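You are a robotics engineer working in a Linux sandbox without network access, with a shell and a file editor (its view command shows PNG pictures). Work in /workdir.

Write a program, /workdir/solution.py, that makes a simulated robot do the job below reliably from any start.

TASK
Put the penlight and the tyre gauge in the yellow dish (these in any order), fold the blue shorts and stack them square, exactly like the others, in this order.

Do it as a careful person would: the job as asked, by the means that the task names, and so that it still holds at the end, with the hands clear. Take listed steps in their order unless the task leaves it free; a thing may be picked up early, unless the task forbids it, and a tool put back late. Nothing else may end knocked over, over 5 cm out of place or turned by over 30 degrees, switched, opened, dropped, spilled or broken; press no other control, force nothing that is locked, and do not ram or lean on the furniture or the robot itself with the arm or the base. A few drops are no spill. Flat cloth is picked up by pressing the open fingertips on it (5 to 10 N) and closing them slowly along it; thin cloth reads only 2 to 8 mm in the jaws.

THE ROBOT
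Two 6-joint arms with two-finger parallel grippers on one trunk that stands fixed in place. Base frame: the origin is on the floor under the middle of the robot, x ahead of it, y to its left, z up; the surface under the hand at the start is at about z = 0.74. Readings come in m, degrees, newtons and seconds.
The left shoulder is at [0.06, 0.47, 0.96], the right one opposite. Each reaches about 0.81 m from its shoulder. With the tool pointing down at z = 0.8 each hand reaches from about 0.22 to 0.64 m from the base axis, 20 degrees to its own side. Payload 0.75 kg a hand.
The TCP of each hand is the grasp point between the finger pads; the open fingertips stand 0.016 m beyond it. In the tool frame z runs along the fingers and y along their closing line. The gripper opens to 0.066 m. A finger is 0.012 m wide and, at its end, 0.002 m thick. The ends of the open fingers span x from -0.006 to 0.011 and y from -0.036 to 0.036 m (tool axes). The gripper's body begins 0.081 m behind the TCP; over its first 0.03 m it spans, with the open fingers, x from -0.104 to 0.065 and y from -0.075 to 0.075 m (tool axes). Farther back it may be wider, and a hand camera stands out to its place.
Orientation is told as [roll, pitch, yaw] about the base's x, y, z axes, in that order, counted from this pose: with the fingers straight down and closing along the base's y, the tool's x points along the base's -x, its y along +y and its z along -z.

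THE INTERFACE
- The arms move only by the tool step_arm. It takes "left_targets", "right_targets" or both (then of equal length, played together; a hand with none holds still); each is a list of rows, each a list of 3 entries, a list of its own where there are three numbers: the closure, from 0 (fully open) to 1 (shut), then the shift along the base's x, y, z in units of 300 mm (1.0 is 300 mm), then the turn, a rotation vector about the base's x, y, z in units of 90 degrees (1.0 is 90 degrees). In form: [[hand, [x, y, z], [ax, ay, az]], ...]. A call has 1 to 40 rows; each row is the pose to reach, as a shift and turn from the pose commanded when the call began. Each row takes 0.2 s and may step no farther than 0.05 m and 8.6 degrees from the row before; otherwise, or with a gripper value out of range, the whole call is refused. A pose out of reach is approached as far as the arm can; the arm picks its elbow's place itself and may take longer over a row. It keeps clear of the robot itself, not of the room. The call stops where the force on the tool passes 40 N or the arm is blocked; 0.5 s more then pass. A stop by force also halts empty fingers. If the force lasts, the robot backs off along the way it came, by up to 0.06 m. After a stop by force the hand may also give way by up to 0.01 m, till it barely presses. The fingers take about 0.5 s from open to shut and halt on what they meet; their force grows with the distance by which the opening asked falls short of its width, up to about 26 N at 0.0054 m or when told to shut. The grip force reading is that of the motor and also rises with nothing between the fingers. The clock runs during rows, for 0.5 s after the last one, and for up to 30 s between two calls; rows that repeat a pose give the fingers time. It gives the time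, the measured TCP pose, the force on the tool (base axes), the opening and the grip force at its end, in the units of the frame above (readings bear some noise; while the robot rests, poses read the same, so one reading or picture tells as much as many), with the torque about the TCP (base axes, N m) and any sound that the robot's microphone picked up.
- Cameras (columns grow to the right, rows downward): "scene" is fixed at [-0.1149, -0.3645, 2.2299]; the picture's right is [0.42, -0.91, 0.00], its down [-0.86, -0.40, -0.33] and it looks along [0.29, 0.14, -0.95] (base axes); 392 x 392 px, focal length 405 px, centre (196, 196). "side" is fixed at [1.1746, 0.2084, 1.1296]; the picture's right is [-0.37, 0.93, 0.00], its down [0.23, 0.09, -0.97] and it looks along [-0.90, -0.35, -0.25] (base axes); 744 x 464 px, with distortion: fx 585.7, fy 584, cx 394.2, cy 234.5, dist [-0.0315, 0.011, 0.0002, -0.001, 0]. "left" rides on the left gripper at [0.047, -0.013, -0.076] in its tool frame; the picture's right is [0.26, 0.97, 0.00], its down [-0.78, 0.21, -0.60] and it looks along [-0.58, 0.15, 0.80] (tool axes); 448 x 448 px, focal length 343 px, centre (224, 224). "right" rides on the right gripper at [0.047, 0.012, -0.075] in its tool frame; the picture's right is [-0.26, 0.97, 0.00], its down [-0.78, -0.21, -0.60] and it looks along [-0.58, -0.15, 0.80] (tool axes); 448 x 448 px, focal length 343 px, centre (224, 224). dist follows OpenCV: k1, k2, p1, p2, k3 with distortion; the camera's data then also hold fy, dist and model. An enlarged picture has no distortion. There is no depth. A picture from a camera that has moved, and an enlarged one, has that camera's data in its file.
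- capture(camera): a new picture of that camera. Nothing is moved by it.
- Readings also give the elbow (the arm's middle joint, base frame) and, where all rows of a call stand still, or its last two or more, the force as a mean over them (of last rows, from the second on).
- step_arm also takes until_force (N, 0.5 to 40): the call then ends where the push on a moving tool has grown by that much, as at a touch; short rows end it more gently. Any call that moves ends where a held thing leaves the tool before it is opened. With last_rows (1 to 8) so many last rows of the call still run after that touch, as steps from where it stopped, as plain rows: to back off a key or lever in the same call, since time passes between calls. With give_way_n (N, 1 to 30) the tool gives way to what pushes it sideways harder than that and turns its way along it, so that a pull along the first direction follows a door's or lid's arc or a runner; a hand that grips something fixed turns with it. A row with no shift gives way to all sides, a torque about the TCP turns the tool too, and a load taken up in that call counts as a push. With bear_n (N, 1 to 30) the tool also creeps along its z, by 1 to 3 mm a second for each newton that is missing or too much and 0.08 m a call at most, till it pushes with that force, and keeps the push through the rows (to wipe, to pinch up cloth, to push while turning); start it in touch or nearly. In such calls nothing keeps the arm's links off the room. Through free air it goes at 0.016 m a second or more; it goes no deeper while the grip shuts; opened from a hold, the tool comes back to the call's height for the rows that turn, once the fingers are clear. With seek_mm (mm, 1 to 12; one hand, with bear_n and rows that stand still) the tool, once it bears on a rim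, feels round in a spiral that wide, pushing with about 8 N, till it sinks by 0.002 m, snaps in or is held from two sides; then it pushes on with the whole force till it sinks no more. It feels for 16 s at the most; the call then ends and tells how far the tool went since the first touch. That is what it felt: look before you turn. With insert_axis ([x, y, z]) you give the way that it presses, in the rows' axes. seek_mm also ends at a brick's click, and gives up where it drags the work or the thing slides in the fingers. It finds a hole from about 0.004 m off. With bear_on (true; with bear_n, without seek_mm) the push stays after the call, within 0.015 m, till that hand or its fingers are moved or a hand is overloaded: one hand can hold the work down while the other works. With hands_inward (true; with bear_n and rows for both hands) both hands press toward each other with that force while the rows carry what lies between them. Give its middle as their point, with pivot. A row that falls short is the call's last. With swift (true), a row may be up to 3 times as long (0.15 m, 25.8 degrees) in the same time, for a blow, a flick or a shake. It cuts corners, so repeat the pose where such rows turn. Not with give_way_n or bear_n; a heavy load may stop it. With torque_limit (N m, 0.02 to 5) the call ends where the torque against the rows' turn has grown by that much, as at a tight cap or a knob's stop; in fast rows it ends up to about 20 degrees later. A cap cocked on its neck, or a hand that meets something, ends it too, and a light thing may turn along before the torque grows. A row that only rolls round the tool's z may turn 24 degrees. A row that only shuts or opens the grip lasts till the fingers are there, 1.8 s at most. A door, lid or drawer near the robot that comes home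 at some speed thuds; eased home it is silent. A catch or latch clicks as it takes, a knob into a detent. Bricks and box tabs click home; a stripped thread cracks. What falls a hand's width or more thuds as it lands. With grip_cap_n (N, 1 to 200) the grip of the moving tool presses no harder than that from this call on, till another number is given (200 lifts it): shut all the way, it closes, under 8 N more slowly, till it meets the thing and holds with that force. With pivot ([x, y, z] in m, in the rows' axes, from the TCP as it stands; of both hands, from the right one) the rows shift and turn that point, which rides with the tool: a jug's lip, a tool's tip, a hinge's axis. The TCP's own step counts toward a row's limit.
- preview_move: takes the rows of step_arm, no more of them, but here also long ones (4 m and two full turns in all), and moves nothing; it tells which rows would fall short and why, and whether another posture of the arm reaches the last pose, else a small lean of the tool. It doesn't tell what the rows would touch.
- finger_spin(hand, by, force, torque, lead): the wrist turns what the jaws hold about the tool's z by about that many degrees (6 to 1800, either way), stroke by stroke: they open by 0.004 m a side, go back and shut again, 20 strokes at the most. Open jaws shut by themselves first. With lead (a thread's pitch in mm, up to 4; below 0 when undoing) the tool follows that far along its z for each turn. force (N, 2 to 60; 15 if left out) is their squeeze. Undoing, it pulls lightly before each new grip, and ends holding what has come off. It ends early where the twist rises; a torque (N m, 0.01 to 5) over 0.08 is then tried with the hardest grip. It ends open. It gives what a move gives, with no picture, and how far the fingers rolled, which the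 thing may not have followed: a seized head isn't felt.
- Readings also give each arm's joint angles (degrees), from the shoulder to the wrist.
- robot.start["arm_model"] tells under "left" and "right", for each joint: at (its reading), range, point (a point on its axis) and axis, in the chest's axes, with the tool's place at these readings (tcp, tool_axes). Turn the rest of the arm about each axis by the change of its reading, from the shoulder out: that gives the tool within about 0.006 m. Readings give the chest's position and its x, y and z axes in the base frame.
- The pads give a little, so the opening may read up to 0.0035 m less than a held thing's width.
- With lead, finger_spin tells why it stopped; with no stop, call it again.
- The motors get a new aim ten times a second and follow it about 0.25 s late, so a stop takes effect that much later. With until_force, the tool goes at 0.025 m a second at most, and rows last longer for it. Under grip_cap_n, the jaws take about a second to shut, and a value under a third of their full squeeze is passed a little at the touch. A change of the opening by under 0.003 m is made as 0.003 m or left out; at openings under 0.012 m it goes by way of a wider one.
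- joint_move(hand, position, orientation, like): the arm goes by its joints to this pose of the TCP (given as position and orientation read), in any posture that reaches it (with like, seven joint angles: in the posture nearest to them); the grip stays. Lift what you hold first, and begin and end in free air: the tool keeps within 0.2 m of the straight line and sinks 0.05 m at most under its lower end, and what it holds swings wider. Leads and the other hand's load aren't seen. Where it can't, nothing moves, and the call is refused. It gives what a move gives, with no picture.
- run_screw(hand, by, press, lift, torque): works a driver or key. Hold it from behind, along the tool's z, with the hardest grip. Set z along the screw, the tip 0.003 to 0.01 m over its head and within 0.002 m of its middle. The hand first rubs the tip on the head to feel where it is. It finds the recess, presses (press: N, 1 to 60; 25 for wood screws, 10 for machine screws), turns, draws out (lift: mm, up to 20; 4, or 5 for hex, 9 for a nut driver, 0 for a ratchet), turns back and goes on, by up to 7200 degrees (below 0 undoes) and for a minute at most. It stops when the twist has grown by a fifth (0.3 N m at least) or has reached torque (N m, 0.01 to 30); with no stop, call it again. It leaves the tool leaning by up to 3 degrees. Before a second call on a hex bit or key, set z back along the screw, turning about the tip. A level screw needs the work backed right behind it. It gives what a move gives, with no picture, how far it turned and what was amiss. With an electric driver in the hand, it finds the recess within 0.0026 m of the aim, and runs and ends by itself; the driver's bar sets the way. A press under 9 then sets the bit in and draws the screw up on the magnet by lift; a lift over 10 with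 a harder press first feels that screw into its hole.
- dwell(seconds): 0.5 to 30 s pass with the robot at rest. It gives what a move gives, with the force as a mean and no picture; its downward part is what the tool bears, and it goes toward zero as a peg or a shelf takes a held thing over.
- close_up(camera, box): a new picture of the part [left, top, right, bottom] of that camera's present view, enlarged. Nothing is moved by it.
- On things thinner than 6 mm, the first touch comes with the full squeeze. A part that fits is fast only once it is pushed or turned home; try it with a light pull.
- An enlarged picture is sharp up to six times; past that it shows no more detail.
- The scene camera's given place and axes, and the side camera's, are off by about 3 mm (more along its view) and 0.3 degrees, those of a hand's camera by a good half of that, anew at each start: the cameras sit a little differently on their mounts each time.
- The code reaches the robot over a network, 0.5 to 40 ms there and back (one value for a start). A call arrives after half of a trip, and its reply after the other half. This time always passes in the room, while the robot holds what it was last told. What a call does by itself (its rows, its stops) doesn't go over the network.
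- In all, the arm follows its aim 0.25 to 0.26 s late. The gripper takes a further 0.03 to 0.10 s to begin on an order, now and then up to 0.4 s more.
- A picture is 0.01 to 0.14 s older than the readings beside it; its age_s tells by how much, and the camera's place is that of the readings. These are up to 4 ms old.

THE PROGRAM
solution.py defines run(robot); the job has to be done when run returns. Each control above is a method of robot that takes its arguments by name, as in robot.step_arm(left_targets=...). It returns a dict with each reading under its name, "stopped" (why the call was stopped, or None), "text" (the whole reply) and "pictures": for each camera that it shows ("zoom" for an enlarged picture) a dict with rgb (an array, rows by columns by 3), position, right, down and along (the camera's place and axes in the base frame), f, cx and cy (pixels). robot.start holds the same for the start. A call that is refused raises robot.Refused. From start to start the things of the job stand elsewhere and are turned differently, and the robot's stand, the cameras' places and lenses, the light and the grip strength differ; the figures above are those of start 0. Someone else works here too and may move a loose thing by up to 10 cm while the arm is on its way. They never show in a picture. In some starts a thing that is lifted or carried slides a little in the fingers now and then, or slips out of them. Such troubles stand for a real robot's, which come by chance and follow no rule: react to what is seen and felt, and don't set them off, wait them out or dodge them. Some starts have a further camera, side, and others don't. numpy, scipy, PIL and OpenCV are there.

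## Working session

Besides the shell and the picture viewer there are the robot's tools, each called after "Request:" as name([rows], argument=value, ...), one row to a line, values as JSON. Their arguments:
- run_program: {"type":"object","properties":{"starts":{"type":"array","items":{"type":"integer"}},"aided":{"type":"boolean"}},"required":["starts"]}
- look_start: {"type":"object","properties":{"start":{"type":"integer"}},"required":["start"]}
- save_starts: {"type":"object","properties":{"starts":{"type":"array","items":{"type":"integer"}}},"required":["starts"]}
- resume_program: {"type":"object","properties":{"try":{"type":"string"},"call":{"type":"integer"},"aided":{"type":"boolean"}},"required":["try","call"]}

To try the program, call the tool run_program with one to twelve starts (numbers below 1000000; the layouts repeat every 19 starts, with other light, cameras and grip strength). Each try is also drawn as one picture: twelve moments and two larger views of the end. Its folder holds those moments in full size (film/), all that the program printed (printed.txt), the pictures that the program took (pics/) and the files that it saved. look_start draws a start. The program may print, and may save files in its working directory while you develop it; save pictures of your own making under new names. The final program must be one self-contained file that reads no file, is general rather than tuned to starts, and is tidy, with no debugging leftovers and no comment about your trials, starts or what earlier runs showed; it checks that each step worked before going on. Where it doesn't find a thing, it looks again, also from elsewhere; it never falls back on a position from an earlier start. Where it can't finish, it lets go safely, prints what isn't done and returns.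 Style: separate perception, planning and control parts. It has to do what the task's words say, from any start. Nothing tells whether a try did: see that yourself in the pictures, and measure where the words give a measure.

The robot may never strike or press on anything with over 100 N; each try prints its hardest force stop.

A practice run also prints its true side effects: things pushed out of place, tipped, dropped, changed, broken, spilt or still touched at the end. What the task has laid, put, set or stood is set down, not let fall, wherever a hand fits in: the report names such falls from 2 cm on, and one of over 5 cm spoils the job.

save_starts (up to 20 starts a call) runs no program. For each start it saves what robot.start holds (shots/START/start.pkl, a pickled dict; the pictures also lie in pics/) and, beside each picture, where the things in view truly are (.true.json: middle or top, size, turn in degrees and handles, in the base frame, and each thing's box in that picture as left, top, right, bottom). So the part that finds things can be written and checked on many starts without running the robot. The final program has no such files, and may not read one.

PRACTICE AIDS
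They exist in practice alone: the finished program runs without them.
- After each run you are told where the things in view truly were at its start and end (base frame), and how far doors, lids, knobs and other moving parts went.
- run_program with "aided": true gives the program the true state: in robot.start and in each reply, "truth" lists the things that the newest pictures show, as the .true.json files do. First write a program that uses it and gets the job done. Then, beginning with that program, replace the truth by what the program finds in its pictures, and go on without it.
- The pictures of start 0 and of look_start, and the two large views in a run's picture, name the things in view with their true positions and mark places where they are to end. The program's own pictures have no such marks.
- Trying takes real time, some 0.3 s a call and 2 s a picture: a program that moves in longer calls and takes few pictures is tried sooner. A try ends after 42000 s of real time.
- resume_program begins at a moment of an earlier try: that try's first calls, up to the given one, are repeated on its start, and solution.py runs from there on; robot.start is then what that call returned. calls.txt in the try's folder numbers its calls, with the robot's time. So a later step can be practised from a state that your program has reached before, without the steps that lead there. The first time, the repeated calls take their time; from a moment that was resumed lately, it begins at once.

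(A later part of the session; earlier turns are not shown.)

```bash
cd /workdir && wc -l src/*.py && cat dev/mk.sh dev/final.sh && cat dev/e23.py && cat src/e_job.py
```

```text
   322 src/a_geometry.py
   309 src/a_plans.py
   227 src/b_perception.py
   109 src/b_qcloth.py
   360 src/c_control.py
   246 src/d_things.py
   395 src/d_tshorts.py
   128 src/e_job.py
  2096 total
#!/bin/bash
cd /workdir; cat src/a_geometry.py src/a_plans.py src/b_*.py src/c_control.py src/d_*.py src/e_job.py dev/dbg.py dev/ids.py dev/$1 dev/wrap.py > solution.py; python3 -m py_compile solution.py
#!/bin/bash
cd /workdir; cat src/a_geometry.py src/a_plans.py src/b_*.py src/c_control.py src/d_*.py src/e_job.py > solution.py; python3 -m py_compile solution.py
spy_on('tip_near','inner_hem_corners','measure_strip','cross_fold','measure_pack','measure_stack','plan_drag','plan_push','likeliest_waist_end','stacking_place','farthest_tip','nearest_waist_ends')
def mark(cls,name,before=None,after=None):
    f=getattr(cls,name)
    def w(s,*a,**k):
        if before: log('STAGE',before)
        v=f(s,*a,**k)
        if after: log('STAGE',after,_show(v) if isinstance(v,(bool,np.bool_)) else '')
        return v
    setattr(cls,name,w)
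mark(Job,'fold_and_stack','room'); mark(Spreader,'take_waistband','corner','hung'); mark(Spreader,'take_farthest_corners','chain','legs'); mark(Spreader,'take_trailing_waistband','trail')
mark(Folder,'lay_flat','lay'); mark(Folder,'take_centre_line','flat','line')
mark(Folder,'halve',None,'halved'); mark(Folder,'check_pack','packed'); mark(Folder,'lay_on_pile','fetched','stacked'); mark(Job,'return_pile','push','pushed')
mark(Spreader,'take_off_pile','off'); mark(Folder,'take_back','back'); mark(Spreader,'put_down','down'); mark(Job,'check_dish','end')
_att=Job.attempt
def attempt(s,step):
    def st():
        try: step()
        except (ValueError,IndexError):
            import traceback; log(traceback.format_exc()); raise
    v=_att(s,st)
    if v: log('SETBACK',v)
    return v
Job.attempt=attempt
_lo=Folder.lies_square
def lo(s):
    v=_lo(s)
    if 'side' in s.arms.robot.start['pictures']: s.cameras.picture('side')
    return v
Folder.lies_square=lo
_lp=Workplace.look_at_pile
def lp(s,*a):
    v=_lp(s,*a); log('   = pile',_show(v)); return v
Workplace.look_at_pile=lp
_st=Hands.stretch
def stretch(s,longest,pull=7.5):
    v=_st(s,longest,pull); log('   = span',longest,round(v,3))
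    if longest in (0.38,0.72): s.arms.robot.capture(camera='scene')
    return v
Hands.stretch=stretch
main=run
CAP=7000
_pl=Arms._play
def pl(s,*a):
    if time.time()-T0>CAP: raise KeyError('dev cap')
    return _pl(s,*a)
Arms._play=pl
_stack=Job.stack; FORCED=[]
def stack(s,x):
    _stack(s,x)
    log('STAGE square')
    if not FORCED and time.time()-T0<5200:
        FORCED.append(1); raise Setback('forced')
Job.stack=stack


# ----------------------------------------------------------------------------
# The job as a whole
# ----------------------------------------------------------------------------

class Job:
    """Does the steps in their order, and leaves the pile and the tray where they were."""

    FOLDING_TRIES = 8
    PATIENCE = 1500.0

    def __init__(self, robot):
        self.workplace = Workplace(robot)
        self.tidier = Tidier(self.workplace)
        self.spreader = Spreader(self.workplace)
        self.folder = Folder(self.workplace)
        self.tray_home = self.workplace.look_at_tray().frame
        self.pile_home = self.workplace.look_at_pile()
        self.pile_fetched = False
        self.stacked = False

    def steps(self):
        return [
            ("the penlight is not in the dish", lambda: self.tidier.put_in_dish("penlight", "tyre gauge")),
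            ("the tyre gauge is not in the dish", lambda: self.tidier.put_in_dish("tyre gauge", "penlight")),
            ("the shorts are not folded and stacked", self.fold_and_stack),
            ("the pile is not back in its place", self.return_pile),
            ("the tray is not back in its place", self.return_tray),
            ("the dish does not hold both things at the end", self.check_dish),
        ]

    def attempt(self, step):
        """Does a step, and gives the reason if it fails."""
        try:
            step()
        except (Setback, self.workplace.arms.robot.Refused) as failure:
            return str(failure)
        except (ValueError, IndexError):
            return "a picture does not show what it should"
        return None

    def fold_and_stack(self):
        workplace = self.workplace
        self.tidier.slide_tray(tray_aside(workplace.table, workplace.look_at_tray()))
        dish = workplace.look_for("dish")
        aside, stacking = pile_aside(workplace.table, workplace.look_at_pile(), dish), stacking_place(workplace.table, dish)
        self.tidier.slide_pile(aside, 0.03)
        for tries_left in reversed(range(self.FOLDING_TRIES)):
            reason = self.attempt(self.fold) or self.attempt(lambda: self.stack(stacking))
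            if reason is None:
                return
            last = not tries_left or workplace.arms.readings["clock"] > self.PATIENCE
            if self.pile_fetched and not (last and self.stacked):
                self.make_room(aside)
            if last:
                self.spreader.put_down()
                raise Setback(reason)

    def fold(self):
        self.spreader.take_waistband()
        self.folder.halve(self.folder.lay_flat())
        self.folder.fold_across()

    def stack(self, stacking):
        """Brings the pile to where both hands reach over it, and lays the folded shorts on it till they lie square."""
        folder, holds = self.folder, None
        for _ in range(3):
            if self.stacked:
                folder.take_back(holds)
                self.stacked = False
            pack, hold = folder.set_aside(stacking)
            self.pile_fetched = True
            self.workplace.look_at_pile()
            self.tidier.slide_pile(stacking, 0.02)
            holds = folder.lay_on_pile(pack, hold)
            self.stacked = True
            if folder.lies_square():
                return
        raise Setback("the shorts do not lie square on the pile")

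    def make_room(self, aside):
        """Parts the shorts from the pile, and moves the pile out of their way again."""
        self.spreader.take_off_pile()
        self.stacked = False
        self.workplace.look_at_pile()
        self.tidier.slide_pile(aside, 0.03)
        self.pile_fetched = False

    def return_pile(self):
        self.workplace.look_at_pile()
        if self.stacked:
            self.tidier.push_stack(self.pile_home)
        else:
            self.tidier.slide_pile(self.pile_home, 0.025)

    def return_tray(self):
        if not self.stacked and not touches(self.workplace.tray, self.workplace.find_shorts(), 0.0):
            raise Setback("the shorts lie in its way")
        self.tidier.slide_tray(self.tray_home)

    def check_dish(self):
        self.tidier.put_in_dish("penlight", "tyre gauge")
        self.tidier.put_in_dish("tyre gauge", "penlight")

    def clear_hands(self):
        """Sets down whatever is still held, and takes the hands away."""
        arms, hands = self.workplace.arms, self.workplace.hands
        for hand in HANDS:
            if arms.aim[hand].closure > 0.94:
                if arms.opening(hand) > EMPTY:
                    point = hands.fingertips(hand)
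                    arms.shift({hand: (self.workplace.ground(point) + 0.02 - point[2]) * UP}, step=0.03)
                hands.let_go(hand, 0.02)
        arms.park()


def run(robot):
    try:
        job = Job(robot)
    except (Setback, robot.Refused) as failure:
        print(f"Nothing is done: {failure}.")
        return
    for shortcoming, step in job.steps():
        reason = job.attempt(step)
        job.attempt(job.clear_hands)
        if reason:
            print(f"Not done: {shortcoming} ({reason}).")
```

```bash
cd /workdir && cat src/d_tshorts.py
```

```text
# ----------------------------------------------------------------------------
# The job: the shorts
# ----------------------------------------------------------------------------

WIDE_HOLD = {"left": -20, "right": 20}


class Spreader:
    """Gets the shorts from a heap, or from a fold gone wrong, to a hold on both ends of their waistband."""

    TWISTS = (15, -55, -100, -25, -130, -75)

    def __init__(self, workplace):
        self.workplace = workplace
        self.arms, self.hands, self.cameras = workplace.arms, workplace.hands, workplace.cameras
        self.near, self.front = workplace.table.near, workplace.table.front

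    def take_waistband(self):
        if not self.gather() and touches(self.workplace.tray, self.workplace.find_shorts(), 0.0):
            if any(map(self.take_corner_from_tray, (False, True))) and self.take_second_corner():
                return
        self.take_farthest_corners()
        if not self.take_trailing_waistband():
            raise Setback("the waistband is not found")

    def gather(self):
        """Leaves the cloth in one hand at most, and tells which."""
        arms, hands = self.arms, self.hands
        holding = [hand for hand in HANDS if hands.holds_cloth(hand)]
        if len(holding) == 2:
            self.hand_over("left")
        for hand in HANDS:
            if hand not in holding and not arms.is_parked(hand):
                hands.release([hand])
        arms.park()
        return holding[0] if holding else None

    def hand_over(self, keeper):
        """Lets the cloth hang from one hand, and frees the other where the cloth has little way to swing."""
        other, span, x = OTHER[keeper], self.hands.span(), self.front + 0.09
        self.arms.carry({**reaching(keeper, (x, 0.09 * SIDE[keeper], TABLE + 0.6), 80),
                         **reaching(other, (x, (0.2 * span + 0.04) * SIDE[other], TABLE + 0.6 - 0.65 * span), 0)})
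        self.arms.set_closure([other], closure_for(0.045), hold=2)
        self.arms.park([other])

    def take_anywhere(self, hand, point, ground):
        point = at(point, ground + 0.007)
        self.hands.hover({hand: Pinch(point, 0.0, 0.045, 90)}, height=0.08)
        if not self.hands.pinch({hand: point}, level=False):
            raise Setback("the shorts are not caught")

    def pick_up(self):
        """Takes the loose shorts near their edge with the hand that reaches them better, and tells which."""
        view, cloth = self.workplace.look_at_shorts(self.workplace.find_shorts(), 0.4)
        points = view.points[view.grown(cloth, -0.025) & (view.points[..., 0] > self.front)]
        hand, point = min(((hand, point) for hand in HANDS for point in points[::20]),
                          key=lambda choice: abs(distance(choice[1], SHOULDER[choice[0]]) - 0.45))
        self.take_anywhere(hand, point, TABLE)
        return hand

    def raise_clear(self, hand):
        """Lifts the cloth straight up from where the hand holds it, and on till it hangs free."""
        arms = self.arms
        start = arms.position(hand)
        arms.carry({hand: (at(start, max(start[2], TABLE + 0.36)), yaw_of(arms.aim[hand].axes))})
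        self.hands.tighten([hand])
        arms.carry(reaching(hand, (0.5, (0.25 if hand == "left" else -0.1), TABLE + 0.65), 60))

    def pinch_tip(self, hand, tip):
        """Pinches a corner that lies on the table; the hand's own camera has a say in where it is."""
        point = at(tip.point + 0.017 * tip.inward, TABLE + 0.004)
        try:
            self.hands.hover({hand: Pinch(point, heading(tip.inward) + 35 * SIDE[hand], 0.045, 40)}, height=0.05)
        except Setback:
            return False
        seen = tip_near(self.cameras.hand_view(hand, tip.point, 0.07, TABLE + 0.009), tip.point) or tip
        return self.pinch_or_leave(hand, point + at(seen.point - tip.point, 0) / 2)

    def pinch_or_leave(self, hand, point):
        if self.hands.pinch({hand: point}, level=False):
            return True
        self.hands.release([hand])
        self.arms.park([hand])
        return False

    def hangs_by_waist(self):
        """Lifts both pinches, and tells whether they are a waistband's width apart."""
        self.arms.carry({hand: ((0.46, 0.14 * SIDE[hand], TABLE + 0.56), WIDE_HOLD[hand]) for hand in HANDS})
        span = self.hands.stretch(0.38)
        return 0.3 < span < 0.365 and all(map(self.hands.holds_cloth, HANDS))

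    # From the end of the waistband that shows in the tray

    def take_corner_from_tray(self, by_hand):
        tray, z = self.workplace.look_at_tray(), TABLE + 0.012
        view = self.cameras.top_view(tray.frame.origin, 0.2, z, 0.0012)
        wall = tray.frame.world([(-0.1, tray.width / 2), (0, tray.width / 2)])
        if by_hand or not view.sample(view.framed, wall).all():
            view = self.workplace.view_by_hand(wall.mean(axis=0), 0.15, z)
        tips = cloth_tips(view, largest_patch(view.coloured("blue")), view.seen, 0.014)
        if not tips:
            return False
        corner = max(tips, key=lambda tip: tray.frame.local(tip.point) @ (-0.35, 1)).point
        inset = 0.026 * unit(tray.frame.world((0.02, 0.01)) - corner)
        self.hands.hover({"left": Pinch(at(corner + inset, z - 0.005), tray.frame.angle + 90, 0.045, 10)}, height=0.05)
        seen = tip_near(self.cameras.hand_view("left", corner, 0.07, z), corner)
        return seen is not None and self.pinch_or_leave("left", at(seen.point + inset, z - 0.005))

    def take_second_corner(self):
        """Trails the shorts from the left hand till the right has the waistband's other end, and tells whether it has."""
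        self.raise_clear("left")
        for count, twist in enumerate(self.TWISTS):
            if not self.hands.holds_cloth("left"):
                break
            self.trail_from_corner(twist, 0.05 if count else 0.075)
            tip = self.second_corner()
            if tip and self.pinch_tip("right", tip):
                if self.hangs_by_waist():
                    return True
                self.gather()
        return False

    def trail_from_corner(self, twist, overshoot):
        """Lets the shorts hang from the left hand and draws them sideways onto the table."""
        x = max(0.34, self.near + 0.05)
        start, end = -leftmost_reach(x, 0.63), leftmost_reach(x + 0.13, 0.685) + overshoot
        self.arms.carry(reaching("left", (x, start, TABLE + 0.63), 85, twist), hold=3)
        self.arms.carry(reaching("left", (x, start + 0.02, TABLE + 0.53), 60, twist),
                        reaching("left", (x + 0.01, end, TABLE + 0.285), 0, twist))

    def second_corner(self):
        """The waistband's other end, where it lies free beyond the trailing cloth, or None."""
        for lowered in (False, True):
            hand = self.arms.position("left")
            view = self.cameras.top_view(hand[:2] + (0.08, -0.08), 0.2, TABLE + 0.01, 0.0015)
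            tips = cloth_tips(view, view.coloured("blue"), view.warmth() > 0.4 * self.workplace.warmth)
            tip, length = likeliest_waist_end(tips, hand, 0.27 if lowered else 0.285)
            if lowered or length < 0.335:
                return tip
            self.arms.shift({"left": -0.03 * UP})

    # From anywhere

    def take_farthest_corners(self):
        """Hands the shorts on by whatever hangs lowest, which leads to the outer corners of both legs."""
        holder = self.gather() or self.pick_up()
        self.raise_clear(holder)
        for count in range(8):
            if not self.hands.holds_cloth(holder):
                break
            tail = self.draw_out_tail(holder)
            if tail and self.pinch_tip(OTHER[holder], tail):
                half = self.hands.span() / 2
                self.arms.carry(*two_handed(Frame(np.array([self.front + 0.12, 0.0]), 0.0), half, [(0, 0.42)], WIDE_HOLD))
                if self.hands.stretch(0.72) > 0.66 - 0.008 * count and all(map(self.hands.holds_cloth, HANDS)):
                    return
                if all(map(self.hands.holds_cloth, HANDS)):
                    self.hand_over(OTHER[holder])
                holder = self.gather() or holder
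        raise Setback("the legs' corners are not found")

    def draw_out_tail(self, holder):
        """Brushes the hanging shorts over the table, ever lower, till their lowest corner trails; gives it or None."""
        x, side = max(0.36, self.near + 0.1), SIDE[holder]
        for height in (0.55, 0.47, 0.39, 0.31):
            start = -side * leftmost_reach(x, 0.585 if height > 0.5 else 0.63)
            self.arms.carry(reaching(holder, (x, start, TABLE + height + 0.18), 100), hold=4)
            self.arms.carry(reaching(holder, (x, 0.3 * side, TABLE + height), 70), step=0.035)
            view = self.cameras.top_view((x, 0.03 * side), 0.23, TABLE + 0.005, 0.0015)
            beneath = self.workplace.on_table(view) & (np.abs(view.points[..., 0] - x) < 0.13)
            tail = farthest_tip(view, self.workplace.beside_pile(view) & beneath, (0.0, -side))
            if tail and side * tail.point[1] < 0.12 and tail.point[0] > self.front:
                return tail
        return None

    def take_trailing_waistband(self):
        """Lays the shorts down from their legs' corners and takes the ends of the edge that trails; tells whether it has."""
        frame, edge = Frame(np.array([0.0, 0.015]), 0.0), self.front + 0.055
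        stations = drawing_out(edge) + [(min(edge + 0.42, room_ahead(frame, 0.25, FAR_REACH)), 0.04)]
        self.hands.lay(two_handed(frame, 0.25, stations, WIDE_HOLD, TABLE + 0.02))
        self.hands.release(HANDS)
        view, cloth = self.workplace.look_at_shorts(frame.world((edge + 0.13, 0)), cell=0.0015)
        ends = nearest_waist_ends([tip for tip in cloth_tips(view, cloth, view.seen) if self.front < tip.point[0] < edge + 0.15])
        return ends and all(self.pinch_tip(hand, ends[hand]) for hand in HANDS) and self.hangs_by_waist()

    # Out of the way

    def take_off_pile(self):
        """Moves the shorts from the pile's top, or from near it, to the left, and keeps hold of them."""
        if self.gather() == "right":
            self.put_down()
        if not self.hands.holds_cloth("left"):
            try:
                self.take_anywhere("left", self.workplace.find_shorts(), TABLE)
            except Setback:
                self.take_anywhere("left", self.workplace.pile.world((0.09, -0.07)), PILE_TOP)
        self.raise_clear("left")
        self.arms.carry(*(reaching("left", (self.front + 0.16, y, TABLE + height), lean)
                          for y, height, lean in ((0.22, 0.6, 60), (0.3, 0.05, 0))))

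    def put_down(self):
        """Lays what is held in the middle of the table, well away from its edge."""
        hand = self.gather()
        if hand:
            self.raise_clear(hand)
            if self.arms.carry(*(reaching(hand, (self.front + ahead, y * SIDE[hand], TABLE + height), lean)
                                 for ahead, y, height, lean in ((0.14, 0.05, 0.6, 80), (0.24, 0.12, 0.05, 0)))):
                self.hands.release([hand])


class Folder:
    """Lays the shorts out from their waistband, folds them twice and stacks them."""

    def __init__(self, workplace):
        self.workplace = workplace
        self.arms, self.hands, self.cameras = workplace.arms, workplace.hands, workplace.cameras
        self.near, self.front = workplace.table.near, workplace.table.front

    # Folding lengthwise

    def look_at_hems(self):
        view, cloth = self.workplace.look_at_shorts((self.front + 0.2, FOLDING_LINE), z=TABLE + 0.005)
        return view, cloth, inner_hem_corners(view, cloth, Frame(np.array([self.front + 0.05, FOLDING_LINE]), 180.0))

    def lay_flat(self):
        """Draws the shorts out on the table till their legs end side by side; gives the frame between the waistband's ends."""
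        frame, half = Frame(np.array([0.0, FOLDING_LINE]), 0.0), self.hands.span() / 2
        for again in range(3):
            stations = outward_lay(self.near + 0.045 + 0.012 * again, room_ahead(frame, half, FAR_REACH + 0.005))
            if again:
                self.arms.carry(*two_handed(frame, half, [(0.55, LENGTH + 0.1)], WIDE_HOLD))
            self.hands.lay(two_handed(frame, half, stations, WIDE_HOLD))
            corners = self.look_at_hems()[2]
            if corners is not None and corners[:, 0].min() > self.near + 0.015 and np.ptp(corners[:, 0]) < 0.035 + 0.01 * again:
                waist = frame_between(self.hands.holds())
                self.hands.release(HANDS)
                return waist
        raise Setback("the shorts do not lie flat")

    def take_hems(self, corners):
        """Pinches the inner corners of both legs together, first closing the gap between them."""
        hands, trusted = self.hands, 0.06
        for attempt in range(7):
            middle = corners.mean(axis=0)
            skew = np.clip(np.degrees(np.arctan2(corners[0, 0] - corners[1, 0], 0.06)), -30, 30)
            hands.hover({"right": Pinch(at(middle + (0.018, 0), TABLE + 0.004), 90 + skew, FULL_OPENING, 10)}, 90, height=0.06)
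            view = self.cameras.hand_view("right", middle, 0.11, TABLE + 0.005)
            seen = inner_hem_corners(view, view.coloured("blue"), Frame(middle, 180.0))
            if seen is not None and distance(seen.mean(axis=0), middle) < trusted:
                corners = seen
            if distance(corners.mean(axis=0), middle) > 0.025:
                continue
            (x, y), gap, trusted = corners.mean(axis=0), corners[1, 1] - corners[0, 1], 0.022
            point = at((max(x + 0.018, self.near + 0.02), y), TABLE + 0.004)
            if gap > (0.022 if attempt < 2 or attempt % 2 else 0.045):
                corners = self.close_gap(corners, point)
            elif hands.pinch({"right": point}, 0.003, lift=0.04):
                return
            else:
                hands.put_back({"right": point}, {"right": closure_for(0.05)})
        raise Setback("the legs' ends are not caught")

    def close_gap(self, corners, point):
        """Draws the legs' ends together, or one of them if the fingers do not span the gap; tells where they should be now."""
        arms, hands = self.arms, self.hands
        gap = corners[1, 1] - corners[0, 1]
        one_sided = gap > 0.05
        point = point - (0, one_sided * (gap - 0.042) / 2, 0)
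        opening = max(FULL_OPENING + 0.008 - gap, 0.025)
        hands.press({"right": point}, level=True)
        arms.set_closure(["right"], closure_for(opening))
        arms.settle({"right": hands.tool_place("right", point) + 0.04 * UP}, 0.02)
        return corners + np.outer((1, one_sided - 1), (0, (FULL_OPENING - opening) / 2))

    def take_centre_line(self, waist):
        """Pinches the flat shorts in the waistband's middle, lifts any pleat out of them and pinches the legs' ends."""
        view, cloth, corners = self.look_at_hems()
        if corners is None:
            raise Setback("the shorts do not lie flat")
        ahead, edge = direction(waist.angle), edge_point(view, cloth, waist, (-0.08, 0), 0, 0.12)
        inset = max(0.03, 1.25 * (distance(edge, SHOULDER["left"]) - 0.7))
        point = at(edge - inset * ahead, TABLE + 0.004)
        self.hands.hover({"left": Pinch(point, waist.angle + 90, 0.045, 20)}, 90, height=0.06)
        if not self.hands.pinch({"left": point}, 0.0038, {"left": -0.01 * ahead}):
            raise Setback("the waistband's middle is not caught")
        pleat = max(LENGTH - 0.02 - distance(edge, corners.mean(axis=0)), 0.0)
        self.arms.carry({"left": (point + (0.04 + 0.9 * pleat) * UP, yaw_of(self.arms.aim["left"].axes))}, step=0.03)
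        self.take_hems(corners)

    def halve(self, waist):
        """Lifts the flat shorts by their centre line and lays them down doubled, across the table."""
        arms, hands = self.arms, self.hands
        self.take_centre_line(waist)
        yaws = {hand: wrapped(yaw_of(arms.aim[hand].axes) + 90) for hand in HANDS}
        lay = Frame(np.array([max(self.near + 0.035, 0.275), 0.0]), 0.0)
        arms.carry(*(two_handed(Frame(np.array([x, FOLDING_LINE - 0.02]), angle), half, [(0, height)], yaws)[0]
                     for x, angle, half, height in ((0.43, -70, 0.16, 0.27), (0.45, -35, 0.18, 0.33), (0.5, 0, 0.19, 0.37))))
        half = hands.stretch(0.45) / 2
        hands.lay(two_handed(lay, half, inward_lay(0.285, min(0.455, room_ahead(lay, half, 0.745))), yaws))
        hands.release(HANDS)

    # Folding across

    def take_cross_fold(self):
        """Pinches all layers of the halved shorts at both ends of the second fold."""
        view, cloth = self.workplace.look_at_shorts((self.front + 0.13, 0.0))
        strip, misfit = measure_strip(view, cloth)
        if misfit > 0.014:
            raise Setback("the shorts are not halved neatly")
        along, slant = cross_fold({along: strip_edge(view, cloth, strip, along, 1) for along in (0.36, 0.4, 0.44)})
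        points = {}
        for hand, inset in (("left", 0.026), ("right", 0.043)):
            across = strip_edge(view, cloth, strip, along, -SIDE[hand]) + SIDE[hand] * inset
            points[hand] = at(strip.world((along + slant * (across - 0.135), across)), TABLE + 0.007)
        line = frame_between(points).angle
        self.hands.hover({hand: Pinch(points[hand], line, FULL_OPENING, 60) for hand in HANDS}, -90, height=0.05)
        deeper = {hand: -0.012 * SIDE[hand] * left_of(direction(line)) for hand in HANDS}
        if not self.hands.pinch(points, 0.004, deeper, lift=0.06, force=18.0, tug=True):
            raise Setback("the cross fold is not caught")

    def held_line(self):
        """The frame between the hands, half their distance, and their yaws in that frame."""
        frame = frame_between(self.hands.holds())
        return frame, self.hands.span() / 2, {hand: yaw_of(self.arms.aim[hand].axes) - frame.angle for hand in HANDS}

    def fold_across(self):
        """Lifts the halved shorts by the cross fold and lays them down doubled, without letting go."""
        self.take_cross_fold()
        held, half, yaws = self.held_line()
        self.arms.carry(*(two_handed(Frame(held.origin + (ahead, 0), angle), half, [(0, height)], yaws)[0]
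                          for ahead, angle, height in ((0, 90, 0.2), (0.015, 75, 0.31), (0.045, 45, 0.33), (0.09, 0, 0.34))))
        half = self.hands.stretch(0.26) / 2
        lay = Frame(np.array([self.front + 0.04, 0.02]), 0.0)
        self.hands.lay(two_handed(lay, half, doubled_lay(min(0.435, room_ahead(lay, half, 0.745))), yaws))

    def set_aside(self, stacking):
        """Slides the folded shorts to the left, where the left hand keeps its hold, and checks them."""
        _, half, yaws = self.held_line()
        aside = waiting_place(self.workplace.table, stacking, half)
        self.arms.carry(*two_handed(aside, half, [(0, self.arms.aim["right"].position[2] - TABLE), (0, 0.03)], yaws), step=0.03)
        hold = self.hands.fingertips("right")
        self.hands.release(["right"])
        return self.check_pack(aside, hold)

    def check_pack(self, aside, hold):
        """The rectangle round the folded shorts, and where the right hand can take them again."""
        view, cloth = self.workplace.look_at_shorts(aside.world((0.1, 0)), 0.26, TABLE + 0.015, 0.0015)
        arm = (view.warmth() < 0.4 * self.workplace.warmth) & ~view.coloured("blue") & self.workplace.on_table(view)
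        pack, misfit = measure_pack(view, cloth, view.grown(view.grown(arm, -0.004), 0.006), aside.angle)
        if misfit > 0.012 or not (0.25 < pack.length < 0.305 and 0.275 < pack.width < 0.335):
            raise Setback("the shorts are not folded neatly")
        edge = edge_point(view, cloth, pack.frame, pack.frame.local(hold) + (0.03, 0), 180)
        return pack, edge + 0.016 * direction(pack.frame.angle)

    # Stacking

    def lay_on_pile(self, pack, hold):
        """Lifts the folded shorts by their fold and lays them on the pile; tells where they were let go."""
        arms, hands, pile = self.arms, self.hands, self.workplace.pile
        ahead, point = direction(pack.frame.angle), at(hold, TABLE + 0.008)
        left = hands.fingertips("left")
        hands.hover({"right": Pinch(point, pack.frame.angle, 0.056, 35)}, height=0.05)
        if not hands.pinch({"right": point}, 0.0042, {"right": 0.005 * ahead}):
            raise Setback("the folded shorts are not caught")
        goals = {hand: pile.world(STACK.frame.world(pack.frame.local(place) + (0.005, 0)))
                 for hand, place in (("left", left), ("right", hold + 0.01 * ahead))}
        lay = frame_between(goals)
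        held, half, yaws = self.held_line()
        arms.carry(*two_handed(held, half, [(0.02, 0.1), (0.05, 0.25), (0.05, 0.34)], yaws))
        arms.carry(*two_handed(lay, half, [(0.15, 0.37)], yaws))
        half = hands.stretch(0.26) / 2 - 0.002
        lay = Frame(Frame(goals["left"], lay.angle).world((0, -half)), lay.angle)
        room = room_ahead(lay, half, 0.745)
        places = two_handed(lay, half, [(min(ahead, room), height) for ahead, height in PILE_LAY], yaws, PILE_TOP + 0.006)
        hands.lay(places)
        arms.settle({hand: place[0] for hand, place in places[-1].items()}, 0.005)
        holds = hands.holds()
        hands.release(HANDS)
        return holds

    def lies_square(self):
        """Whether the pile has grown no longer or wider than the shorts may be off its edges."""
        self.arms.park()
        stack = measure_stack(self.cameras.top_view(self.workplace.pile.world(PILE_MIDDLE), 0.27, PILE_TOP + 0.006, 0.0015))
        return stack.length < STACK.width + 0.014 and stack.width < STACK.length + 0.024

    def take_back(self, holds):
        """Takes the stacked shorts again by the places where they were let go."""
        line = frame_between(holds).angle
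        points = {hand: at(hold[:2] - 0.008 * direction(line), PILE_TOP + 0.008) for hand, hold in holds.items()}
        self.hands.hover({hand: Pinch(points[hand], line, 0.056, 35) for hand in HANDS}, height=0.05)
        if not self.hands.pinch(points, 0.0042, {hand: 0.005 * direction(line) for hand in HANDS}):
            raise Setback("the stacked shorts are not caught")
```

```bash
cd /workdir && cat src/c_control.py
```

```text
# ----------------------------------------------------------------------------
# Control
# ----------------------------------------------------------------------------

ROW_STEP, ROW_TURN = 0.048, 8.0
SHUT = 1.0
EMPTY = 0.0006
PARKING = {hand: Goal(SHOULDER[hand] + (0.05, 0.26 * SIDE[hand], 0.04), tool_axes(45.0 * SIDE[hand])) for hand in HANDS}


def closure_for(opening):
    return float(np.clip(1 - opening / FULL_OPENING, 0, 1))


def stiffness(hand, point):
    """Newtons for each metre that the hand is told to go beyond what it touches."""
    return np.interp(distance(point, SHOULDER[hand]), [0.35, 0.5, 0.7], [1800, 1200, 550])


class Arms:
    """Moves the arms through absolute poses and keeps track of what they were told."""

    def __init__(self, robot):
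        self.robot = robot
        self.readings = robot.start if "left_position" in robot.start else robot.dwell(seconds=0.5)
        self.aim = {hand: Goal(self.position(hand), self.axes(hand), closure_for(self.opening(hand))) for hand in HANDS}
        self.parked_error = {}

    def position(self, hand):
        return np.array(self.readings[hand + "_position"])

    def axes(self, hand):
        return Rotation.from_euler("xyz", self.readings[hand + "_orientation"], degrees=True).as_matrix() @ DOWN

    def force(self, hand):
        return np.array(self.readings[hand + "_contact_force"])

    def torque(self, hand):
        return np.array(self.readings[hand + "_wrist_torque"])

    def opening(self, hand):
        return self.readings[hand + "_opening"]

    def grip_force(self, hand):
        return self.readings[hand + "_grip_force"]

    def error(self, hand):
        return self.position(hand) - self.aim[hand].position

    def move(self, *waypoints, step=ROW_STEP, hold=0, **options):
        """Goes through waypoints, each a Goal per hand. Tells whether the last was reached."""
        hands = [hand for hand in HANDS if any(hand in waypoint for waypoint in waypoints)]
        rows = [{hand: self.aim[hand] for hand in hands}]
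        for waypoint in waypoints:
            rows += self._rows_between(rows[-1], waypoint, step)
        rows = rows[1:] + rows[-1:] * hold
        return all(self._play(rows[first:first + 40], options) for first in range(0, len(rows), 40))

    @staticmethod
    def _rows_between(start, waypoint, step):
        end = {hand: Goal(*(old if new is None else new for old, new in zip(goal, waypoint.get(hand, Goal()))))
               for hand, goal in start.items()}
        count = int(np.ceil(max(max(np.linalg.norm(end[hand].position - goal.position) / step,
                                    angle_between(end[hand].axes, goal.axes) / ROW_TURN, 1) for hand, goal in start.items())))
        return [{hand: blend(goal, end[hand], share)._replace(closure=goal.closure + share * (end[hand].closure - goal.closure))
                 for hand, goal in start.items()} for share in np.arange(1, count + 1) / count]

    def _play(self, rows, options):
        targets = {}
        for hand in rows[0]:
            origin = self.aim[hand]
            targets[hand + "_targets"] = [
                [float(np.clip(row[hand].closure, 0, 1)), ((row[hand].position - origin.position) / 0.3).tolist(),
                 (Rotation.from_matrix(row[hand].axes @ origin.axes.T).as_rotvec() / (np.pi / 2)).tolist()]
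                for row in rows]
        self.readings = self.robot.step_arm(**targets, **options)
        shortfall = re.search(r"\(row (\d+):[^)]*short by ([\d.]+) m", self.readings["text"])
        reached = not self.readings["stopped"] and "out of reach" not in self.readings["text"]
        for hand, goal in rows[-1].items():
            if reached:
                self.aim[hand] = goal
            elif shortfall and not self.readings["stopped"] and float(shortfall[2]) < 0.012:
                self.aim[hand] = rows[int(shortfall[1]) - 1][hand]
            else:
                self.aim[hand] = Goal(self.position(hand), self.axes(hand), goal.closure)
        return reached

    def orient(self, positions, options):
        """Picks orientations for some hands that keep them clear of each other and of a hand that holds still."""
        still = {hand: self.aim[hand] for hand in HANDS if hand not in options}
        return choose_orientations({**positions, **{hand: aim.position for hand, aim in still.items()}},
                                   {**options, **{hand: (aim.axes[None], np.zeros(1)) for hand, aim in still.items()}})

    def carry(self, *places, **options):
        """Goes through places, each a (position, yaw[, lean]) per hand, leaning the tool as the reach demands."""
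        waypoints = []
        for place in places:
            before = waypoints[-1] if waypoints else self.aim
            positions = {hand: np.array(wish[0], float) for hand, wish in place.items()}
            axes = self.orient(positions, {
                hand: carry_options(hand, positions[hand], *wish[1:], before=before[hand]) for hand, wish in place.items()})
            waypoints.append({hand: Goal(positions[hand], axes[hand]) for hand in place})
        return self.move(*waypoints, **options)

    def travel(self, goals):
        """Takes hands to poses by way of free air."""
        if all(distance(self.aim[hand].position, goal.position) < 0.07
               and angle_between(self.aim[hand].axes, goal.axes) < 60 for hand, goal in goals.items()):
            return self.move(goals)
        return self.move(*free_ways(self.aim, goals))

    def shift(self, offsets, closure=None, **options):
        return self.move({hand: Goal(self.aim[hand].position + offset, None, closure)
                          for hand, offset in offsets.items()}, **options)

    def settle(self, positions, tolerance=0.004):
        """Brings the hands to positions as they are read, against the joints' friction."""
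        for _ in range(3):
            offsets = {hand: position - self.position(hand) for hand, position in positions.items()}
            if max(map(np.linalg.norm, offsets.values())) < tolerance or not self.shift(offsets):
                break

    def set_closure(self, hands, *closures, **options):
        return self.move(*({hand: Goal(closure=closure) for hand in hands} for closure in closures), **options)

    def withdraw(self, hands, height=0.07):
        """Draws the hands back along their fingers."""
        return self.shift({hand: -height * self.aim[hand].axes[:, 2] + 0.02 * UP for hand in hands})

    def is_parked(self, hand):
        return distance(self.aim[hand].position, PARKING[hand].position) < 0.06

    def park(self, hands=HANDS):
        """Swings hands out of the scene camera's view of the table, unless they are shut on something."""
        goals = {hand: PARKING[hand] for hand in hands if self.aim[hand].closure < 0.95 and not self.is_parked(hand)}
        if goals and self.travel(goals):
            for hand in goals:
                self._allow_for_creep(hand)

    def _allow_for_creep(self, hand):
        """Bearing on something shifts the robot's own aim, which shows as a changed error at the parking place."""
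        creep = self.error(hand) - self.parked_error.setdefault(hand, self.error(hand))
        if np.linalg.norm(creep) > 0.01:
            self.aim[hand] = self.aim[hand]._replace(position=self.aim[hand].position + creep)


Pinch = namedtuple("Pinch", "point line opening freedom", defaults=(0.045, 40))


class Hands:
    """Takes hold of things and of cloth, and lets them go."""

    PRESS = 11.0
    GRIP = 28.0

    def __init__(self, arms):
        self.arms = arms

    def hover(self, pinches, later_turn=0.0, height=0.04, setback=0.0):
        """Brings the fingers over the points, closing along the lines."""
        arms = self.arms
        axes = arms.orient({hand: pinch.point + FINGERTIP * UP for hand, pinch in pinches.items()}, {
            hand: pinch_options(hand, pinch.point, pinch.line, pinch.freedom, later_turn) for hand, pinch in pinches.items()})
        goals = {}
        for hand, pinch in pinches.items():
            position = pinch.point + height * UP + axes[hand] @ (setback, 0, -FINGERTIP)
            goals[hand] = Goal(position, axes[hand], None if pinch.opening is None else closure_for(pinch.opening))
        return arms.travel(goals)

    def fingertips(self, hand):
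        return self.arms.position(hand) + FINGERTIP * self.arms.axes(hand)[:, 2]

    def holds(self):
        return {hand: self.fingertips(hand) for hand in HANDS}

    def tool_place(self, hand, point):
        """Where the tool stands when its fingertips are at a point."""
        return point - FINGERTIP * self.arms.axes(hand)[:, 2]

    def lower(self, hand, point, clear=0.035):
        """Takes the fingertips to a point from straight above, or until they touch; tells how far above it they end."""
        arms, place = self.arms, self.tool_place(hand, point)
        arms.settle({hand: place + clear * UP}, 0.003)
        arms.shift({hand: place - arms.position(hand) + 0.005 * UP}, step=0.012)
        for _ in range(8):
            offset = place - arms.position(hand)
            if offset[2] > -0.002 or arms.force(hand)[2] > 6 or not arms.shift({hand: np.clip(offset, -0.006, 0.006)}):
                break
        if arms.force(hand)[2] > 6:
            arms.shift({hand: 0.003 * UP})
        return arms.position(hand)[2] - place[2]

    def shut(self, hands):
        """Shuts the fingers, and once more from a little wider where the grip stays weak."""
        arms = self.arms
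        for again in range(3):
            if again:
                arms.move({hand: Goal(closure=closure_for(arms.opening(hand) + 0.004)) for hand in hands})
            if not arms.set_closure(hands, SHUT, grip_cap_n=self.GRIP):
                arms.set_closure(hands, SHUT)
            hands = [hand for hand in hands if arms.opening(hand) > EMPTY and arms.grip_force(hand) < 15]
            if not hands:
                break

    def let_go(self, hand, margin=0.008):
        """Opens just enough to free a thing and rises off it."""
        self.arms.set_closure([hand], closure_for(self.arms.opening(hand) + margin))
        self.arms.withdraw([hand])

    def press(self, points, force=PRESS, level=False):
        """Presses the fingertips on the cloth; if asked, so that both of them bear."""
        arms = self.arms
        aim = {hand: self.tool_place(hand, point) - arms.error(hand) * [0.7, 0.7, 0] - 0.7 * force / stiffness(hand, point) * UP
               for hand, point in points.items()}
        arms.move({hand: Goal(at(aim[hand], arms.aim[hand].position[2])) for hand in aim},
                  {hand: Goal(aim[hand] + 0.018 * UP) for hand in aim}, {hand: Goal(aim[hand]) for hand in aim}, step=0.02)
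        self._bear(points, force)
        if level:
            for angle in (4.0, 2.0, 1.0):
                self._roll_level(points, angle)
            self._bear(points, force)

    def _bear(self, points, force):
        arms = self.arms
        for _ in range(5):
            lacks = {hand: force - arms.force(hand)[2] for hand, point in points.items()
                     if arms.force(hand)[2] < force - 1.5 and self.fingertips(hand)[2] > point[2] - 0.018}
            gaps = {hand: max(self.fingertips(hand)[2] - points[hand][2], 0) * (lack > force - 3) for hand, lack in lacks.items()}
            if not lacks or not arms.shift({hand: -min(gaps[hand] + (lack + 1) / stiffness(hand, points[hand]), 0.015) * UP
                                            for hand, lack in lacks.items()}):
                break

    def _roll_level(self, points, angle):
        """Lifts the fingers, rolls them the way the wrist's torque shows, and presses again."""
        arms, goals, lifts = self.arms, {}, {}
        for hand, point in points.items():
            aim = arms.aim[hand]
            torque = arms.torque(hand) - FINGERTIP * np.cross(arms.axes(hand)[:, 2], arms.force(hand))
            position = aim.position + 0.6 * at(point - self.fingertips(hand), 0)
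            rolled = rolled_about_tips(position, aim.axes, angle * np.sign(torque @ hinge_of(aim.axes)))
            slack = min(posture(hand, rolled[0] + rise * UP, rolled[1]).slack for rise in (-0.01, 0.07))
            goals[hand] = Goal(*rolled) if slack > 0.5 else Goal(aim.position, aim.axes)
            lifts[hand] = (max(arms.error(hand)[2], 0) + 0.03) * UP
        raised = {hand: goal._replace(position=goal.position + lifts[hand]) for hand, goal in goals.items()}
        arms.move({hand: Goal(arms.aim[hand].position + lifts[hand]) for hand in goals}, raised, raised, goals, step=0.025)

    def pinch(self, points, least=EMPTY, deeper=None, lift=0.025, force=PRESS, level=True, tug=False):
        """Gathers cloth under the hovering fingers and lifts it; tells whether each hand holds at least this thickness.

        With a step for each hand that leads deeper into the cloth, a thin hold is put back and tried again there.
        """
        arms, points, thin = self.arms, dict(points), list(points)
        closures = {hand: arms.aim[hand].closure for hand in points}
        for again in range(4 if deeper else 1):
            if again:
                self.put_back({hand: points[hand] for hand in thin}, closures)
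                points.update({hand: points[hand] + at(deeper[hand], 0) / again for hand in thin})
            self.press({hand: points[hand] for hand in thin}, force + again, level and not again)
            self.shut(thin)
            arms.move({hand: Goal(arms.position(hand) + lift * UP) for hand in thin}, step=0.02)
            if tug and all(arms.opening(hand) > least for hand in points):
                self.tug()
            thin = [hand for hand in points if not least < arms.opening(hand) < 0.025]
            if not thin:
                break
        return not thin

    def tug(self):
        """Pulls the hands apart for a moment, which draws out layers that are barely caught."""
        before = {hand: Goal(self.arms.aim[hand].position) for hand in HANDS}
        self.stretch(self.span() + 0.04, 10.0)
        self.arms.move(before)
        self.tighten(HANDS)

    def put_back(self, points, closures):
        """Sets pinched cloth down where it was, and smooths it by opening the fingers on it."""
        self.press(points, 6.0)
        self.arms.move({hand: Goal(closure=closures[hand]) for hand in points})
        self.arms.move({hand: Goal(self.tool_place(hand, point) + 0.05 * UP) for hand, point in points.items()})

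    def approach(self, hand, path, height, way=None):
        """Brings the shut fingers over the start of a path, in a posture that can follow it."""
        axes = self.arms.orient({hand: path[0] + FINGERTIP * UP}, {hand: path_options(hand, path, way)})[hand]
        self.arms.travel({hand: Goal(path[0] + height * UP - FINGERTIP * axes[:, 2], axes, 0.9)})

    def drag(self, hand, path, force=6.0):
        """Presses the fingers on something flat and takes it along a path."""
        arms = self.arms
        self.approach(hand, path, 0.045)
        self.press({hand: path[0]}, force + 3)
        lead = arms.aim[hand].position - at(self.fingertips(hand) - path[0], 0) - path[0]
        arms.move(*({hand: Goal(point + lead)} for point in path[1:]), step=0.025, bear_n=force)
        arms.shift({hand: at(path[-1] - self.fingertips(hand), 0)}, bear_n=force)
        arms.withdraw([hand], 0.09)

    def push(self, hand, start, end, tips_first=True):
        """Moves the fingertips just above the table from one point to another, and tells where they got."""
        arms, way = self.arms, at(unit((end - start)[:2]), 0)
        self.approach(hand, [start, end], 0.08, way[:2] if tips_first else None)
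        self.lower(hand, start, 0.06)
        arms.shift({hand: at(end - self.fingertips(hand) - 0.004 * way, 0)}, step=0.02)
        for _ in range(3):
            offset = end - self.fingertips(hand)
            if offset @ way < 0.002 or not arms.shift({hand: at(offset, max(offset[2], -0.004))}):
                break
        reached = self.fingertips(hand)
        arms.shift({hand: -0.035 * way + 0.01 * UP})
        arms.withdraw([hand], 0.09)
        return reached

    def slide(self, hand, offset, turn):
        """Moves what is gripped over the table, leaning along the fingers' faces as the reach demands."""
        arms = self.arms
        point, line = self.fingertips(hand) + offset, heading(arms.aim[hand].axes[:, 1]) + turn
        axes, cost = pinch_options(hand, point, line, 0, tilt=tilt_of(arms.aim[hand].axes))
        cost = cost + 1000 * (axes[:, :, 1] @ arms.aim[hand].axes[:, 1] < 0)
        axes = arms.orient({hand: point}, {hand: (axes, cost)})[hand]
        arms.move({hand: Goal(point - FINGERTIP * axes[:, 2] - arms.error(hand), axes)}, step=0.025)

    def holds_cloth(self, hand):
        return self.arms.aim[hand].closure > 0.94 and EMPTY < self.arms.opening(hand) < 0.025

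    def holds_thing(self, hand):
        return 0.012 < self.arms.opening(hand) < 0.036

    def tighten(self, hands):
        weak = [hand for hand in hands if self.holds_cloth(hand) and self.arms.grip_force(hand) < 15]
        if weak:
            self.arms.set_closure(weak, 0.95, SHUT)

    def span(self):
        return float(np.linalg.norm(self.arms.position("left") - self.arms.position("right")))

    def stretch(self, longest, pull=7.5):
        """Moves the hands apart until the cloth is taut, and gives the span."""
        arms = self.arms
        while self.span() < longest:
            apart = unit(arms.position("left") - arms.position("right"))
            if (arms.force("right") - arms.force("left")) @ apart / 2 > pull:
                arms.shift({hand: -0.004 * SIDE[hand] * apart for hand in HANDS})
                break
            if not arms.shift({hand: 0.012 * SIDE[hand] * apart for hand in HANDS}):
                break
        return self.span()

    def lay(self, places):
        """Takes what hangs from both hands to a first place, lets it settle and lays it through the others."""
        for _ in range(3):
            laid = self.arms.carry(places[0], hold=4) and self.arms.carry(*places[1:], step=0.035)
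            if not all(map(self.holds_cloth, HANDS)):
                raise Setback("the shorts slip out of the fingers")
            if laid:
                return
        raise Setback("the arms do not get through the laying")

    def release(self, hands, opening=0.045):
        self.arms.set_closure(hands, closure_for(opening))
        self.arms.withdraw(hands, 0.06)
```

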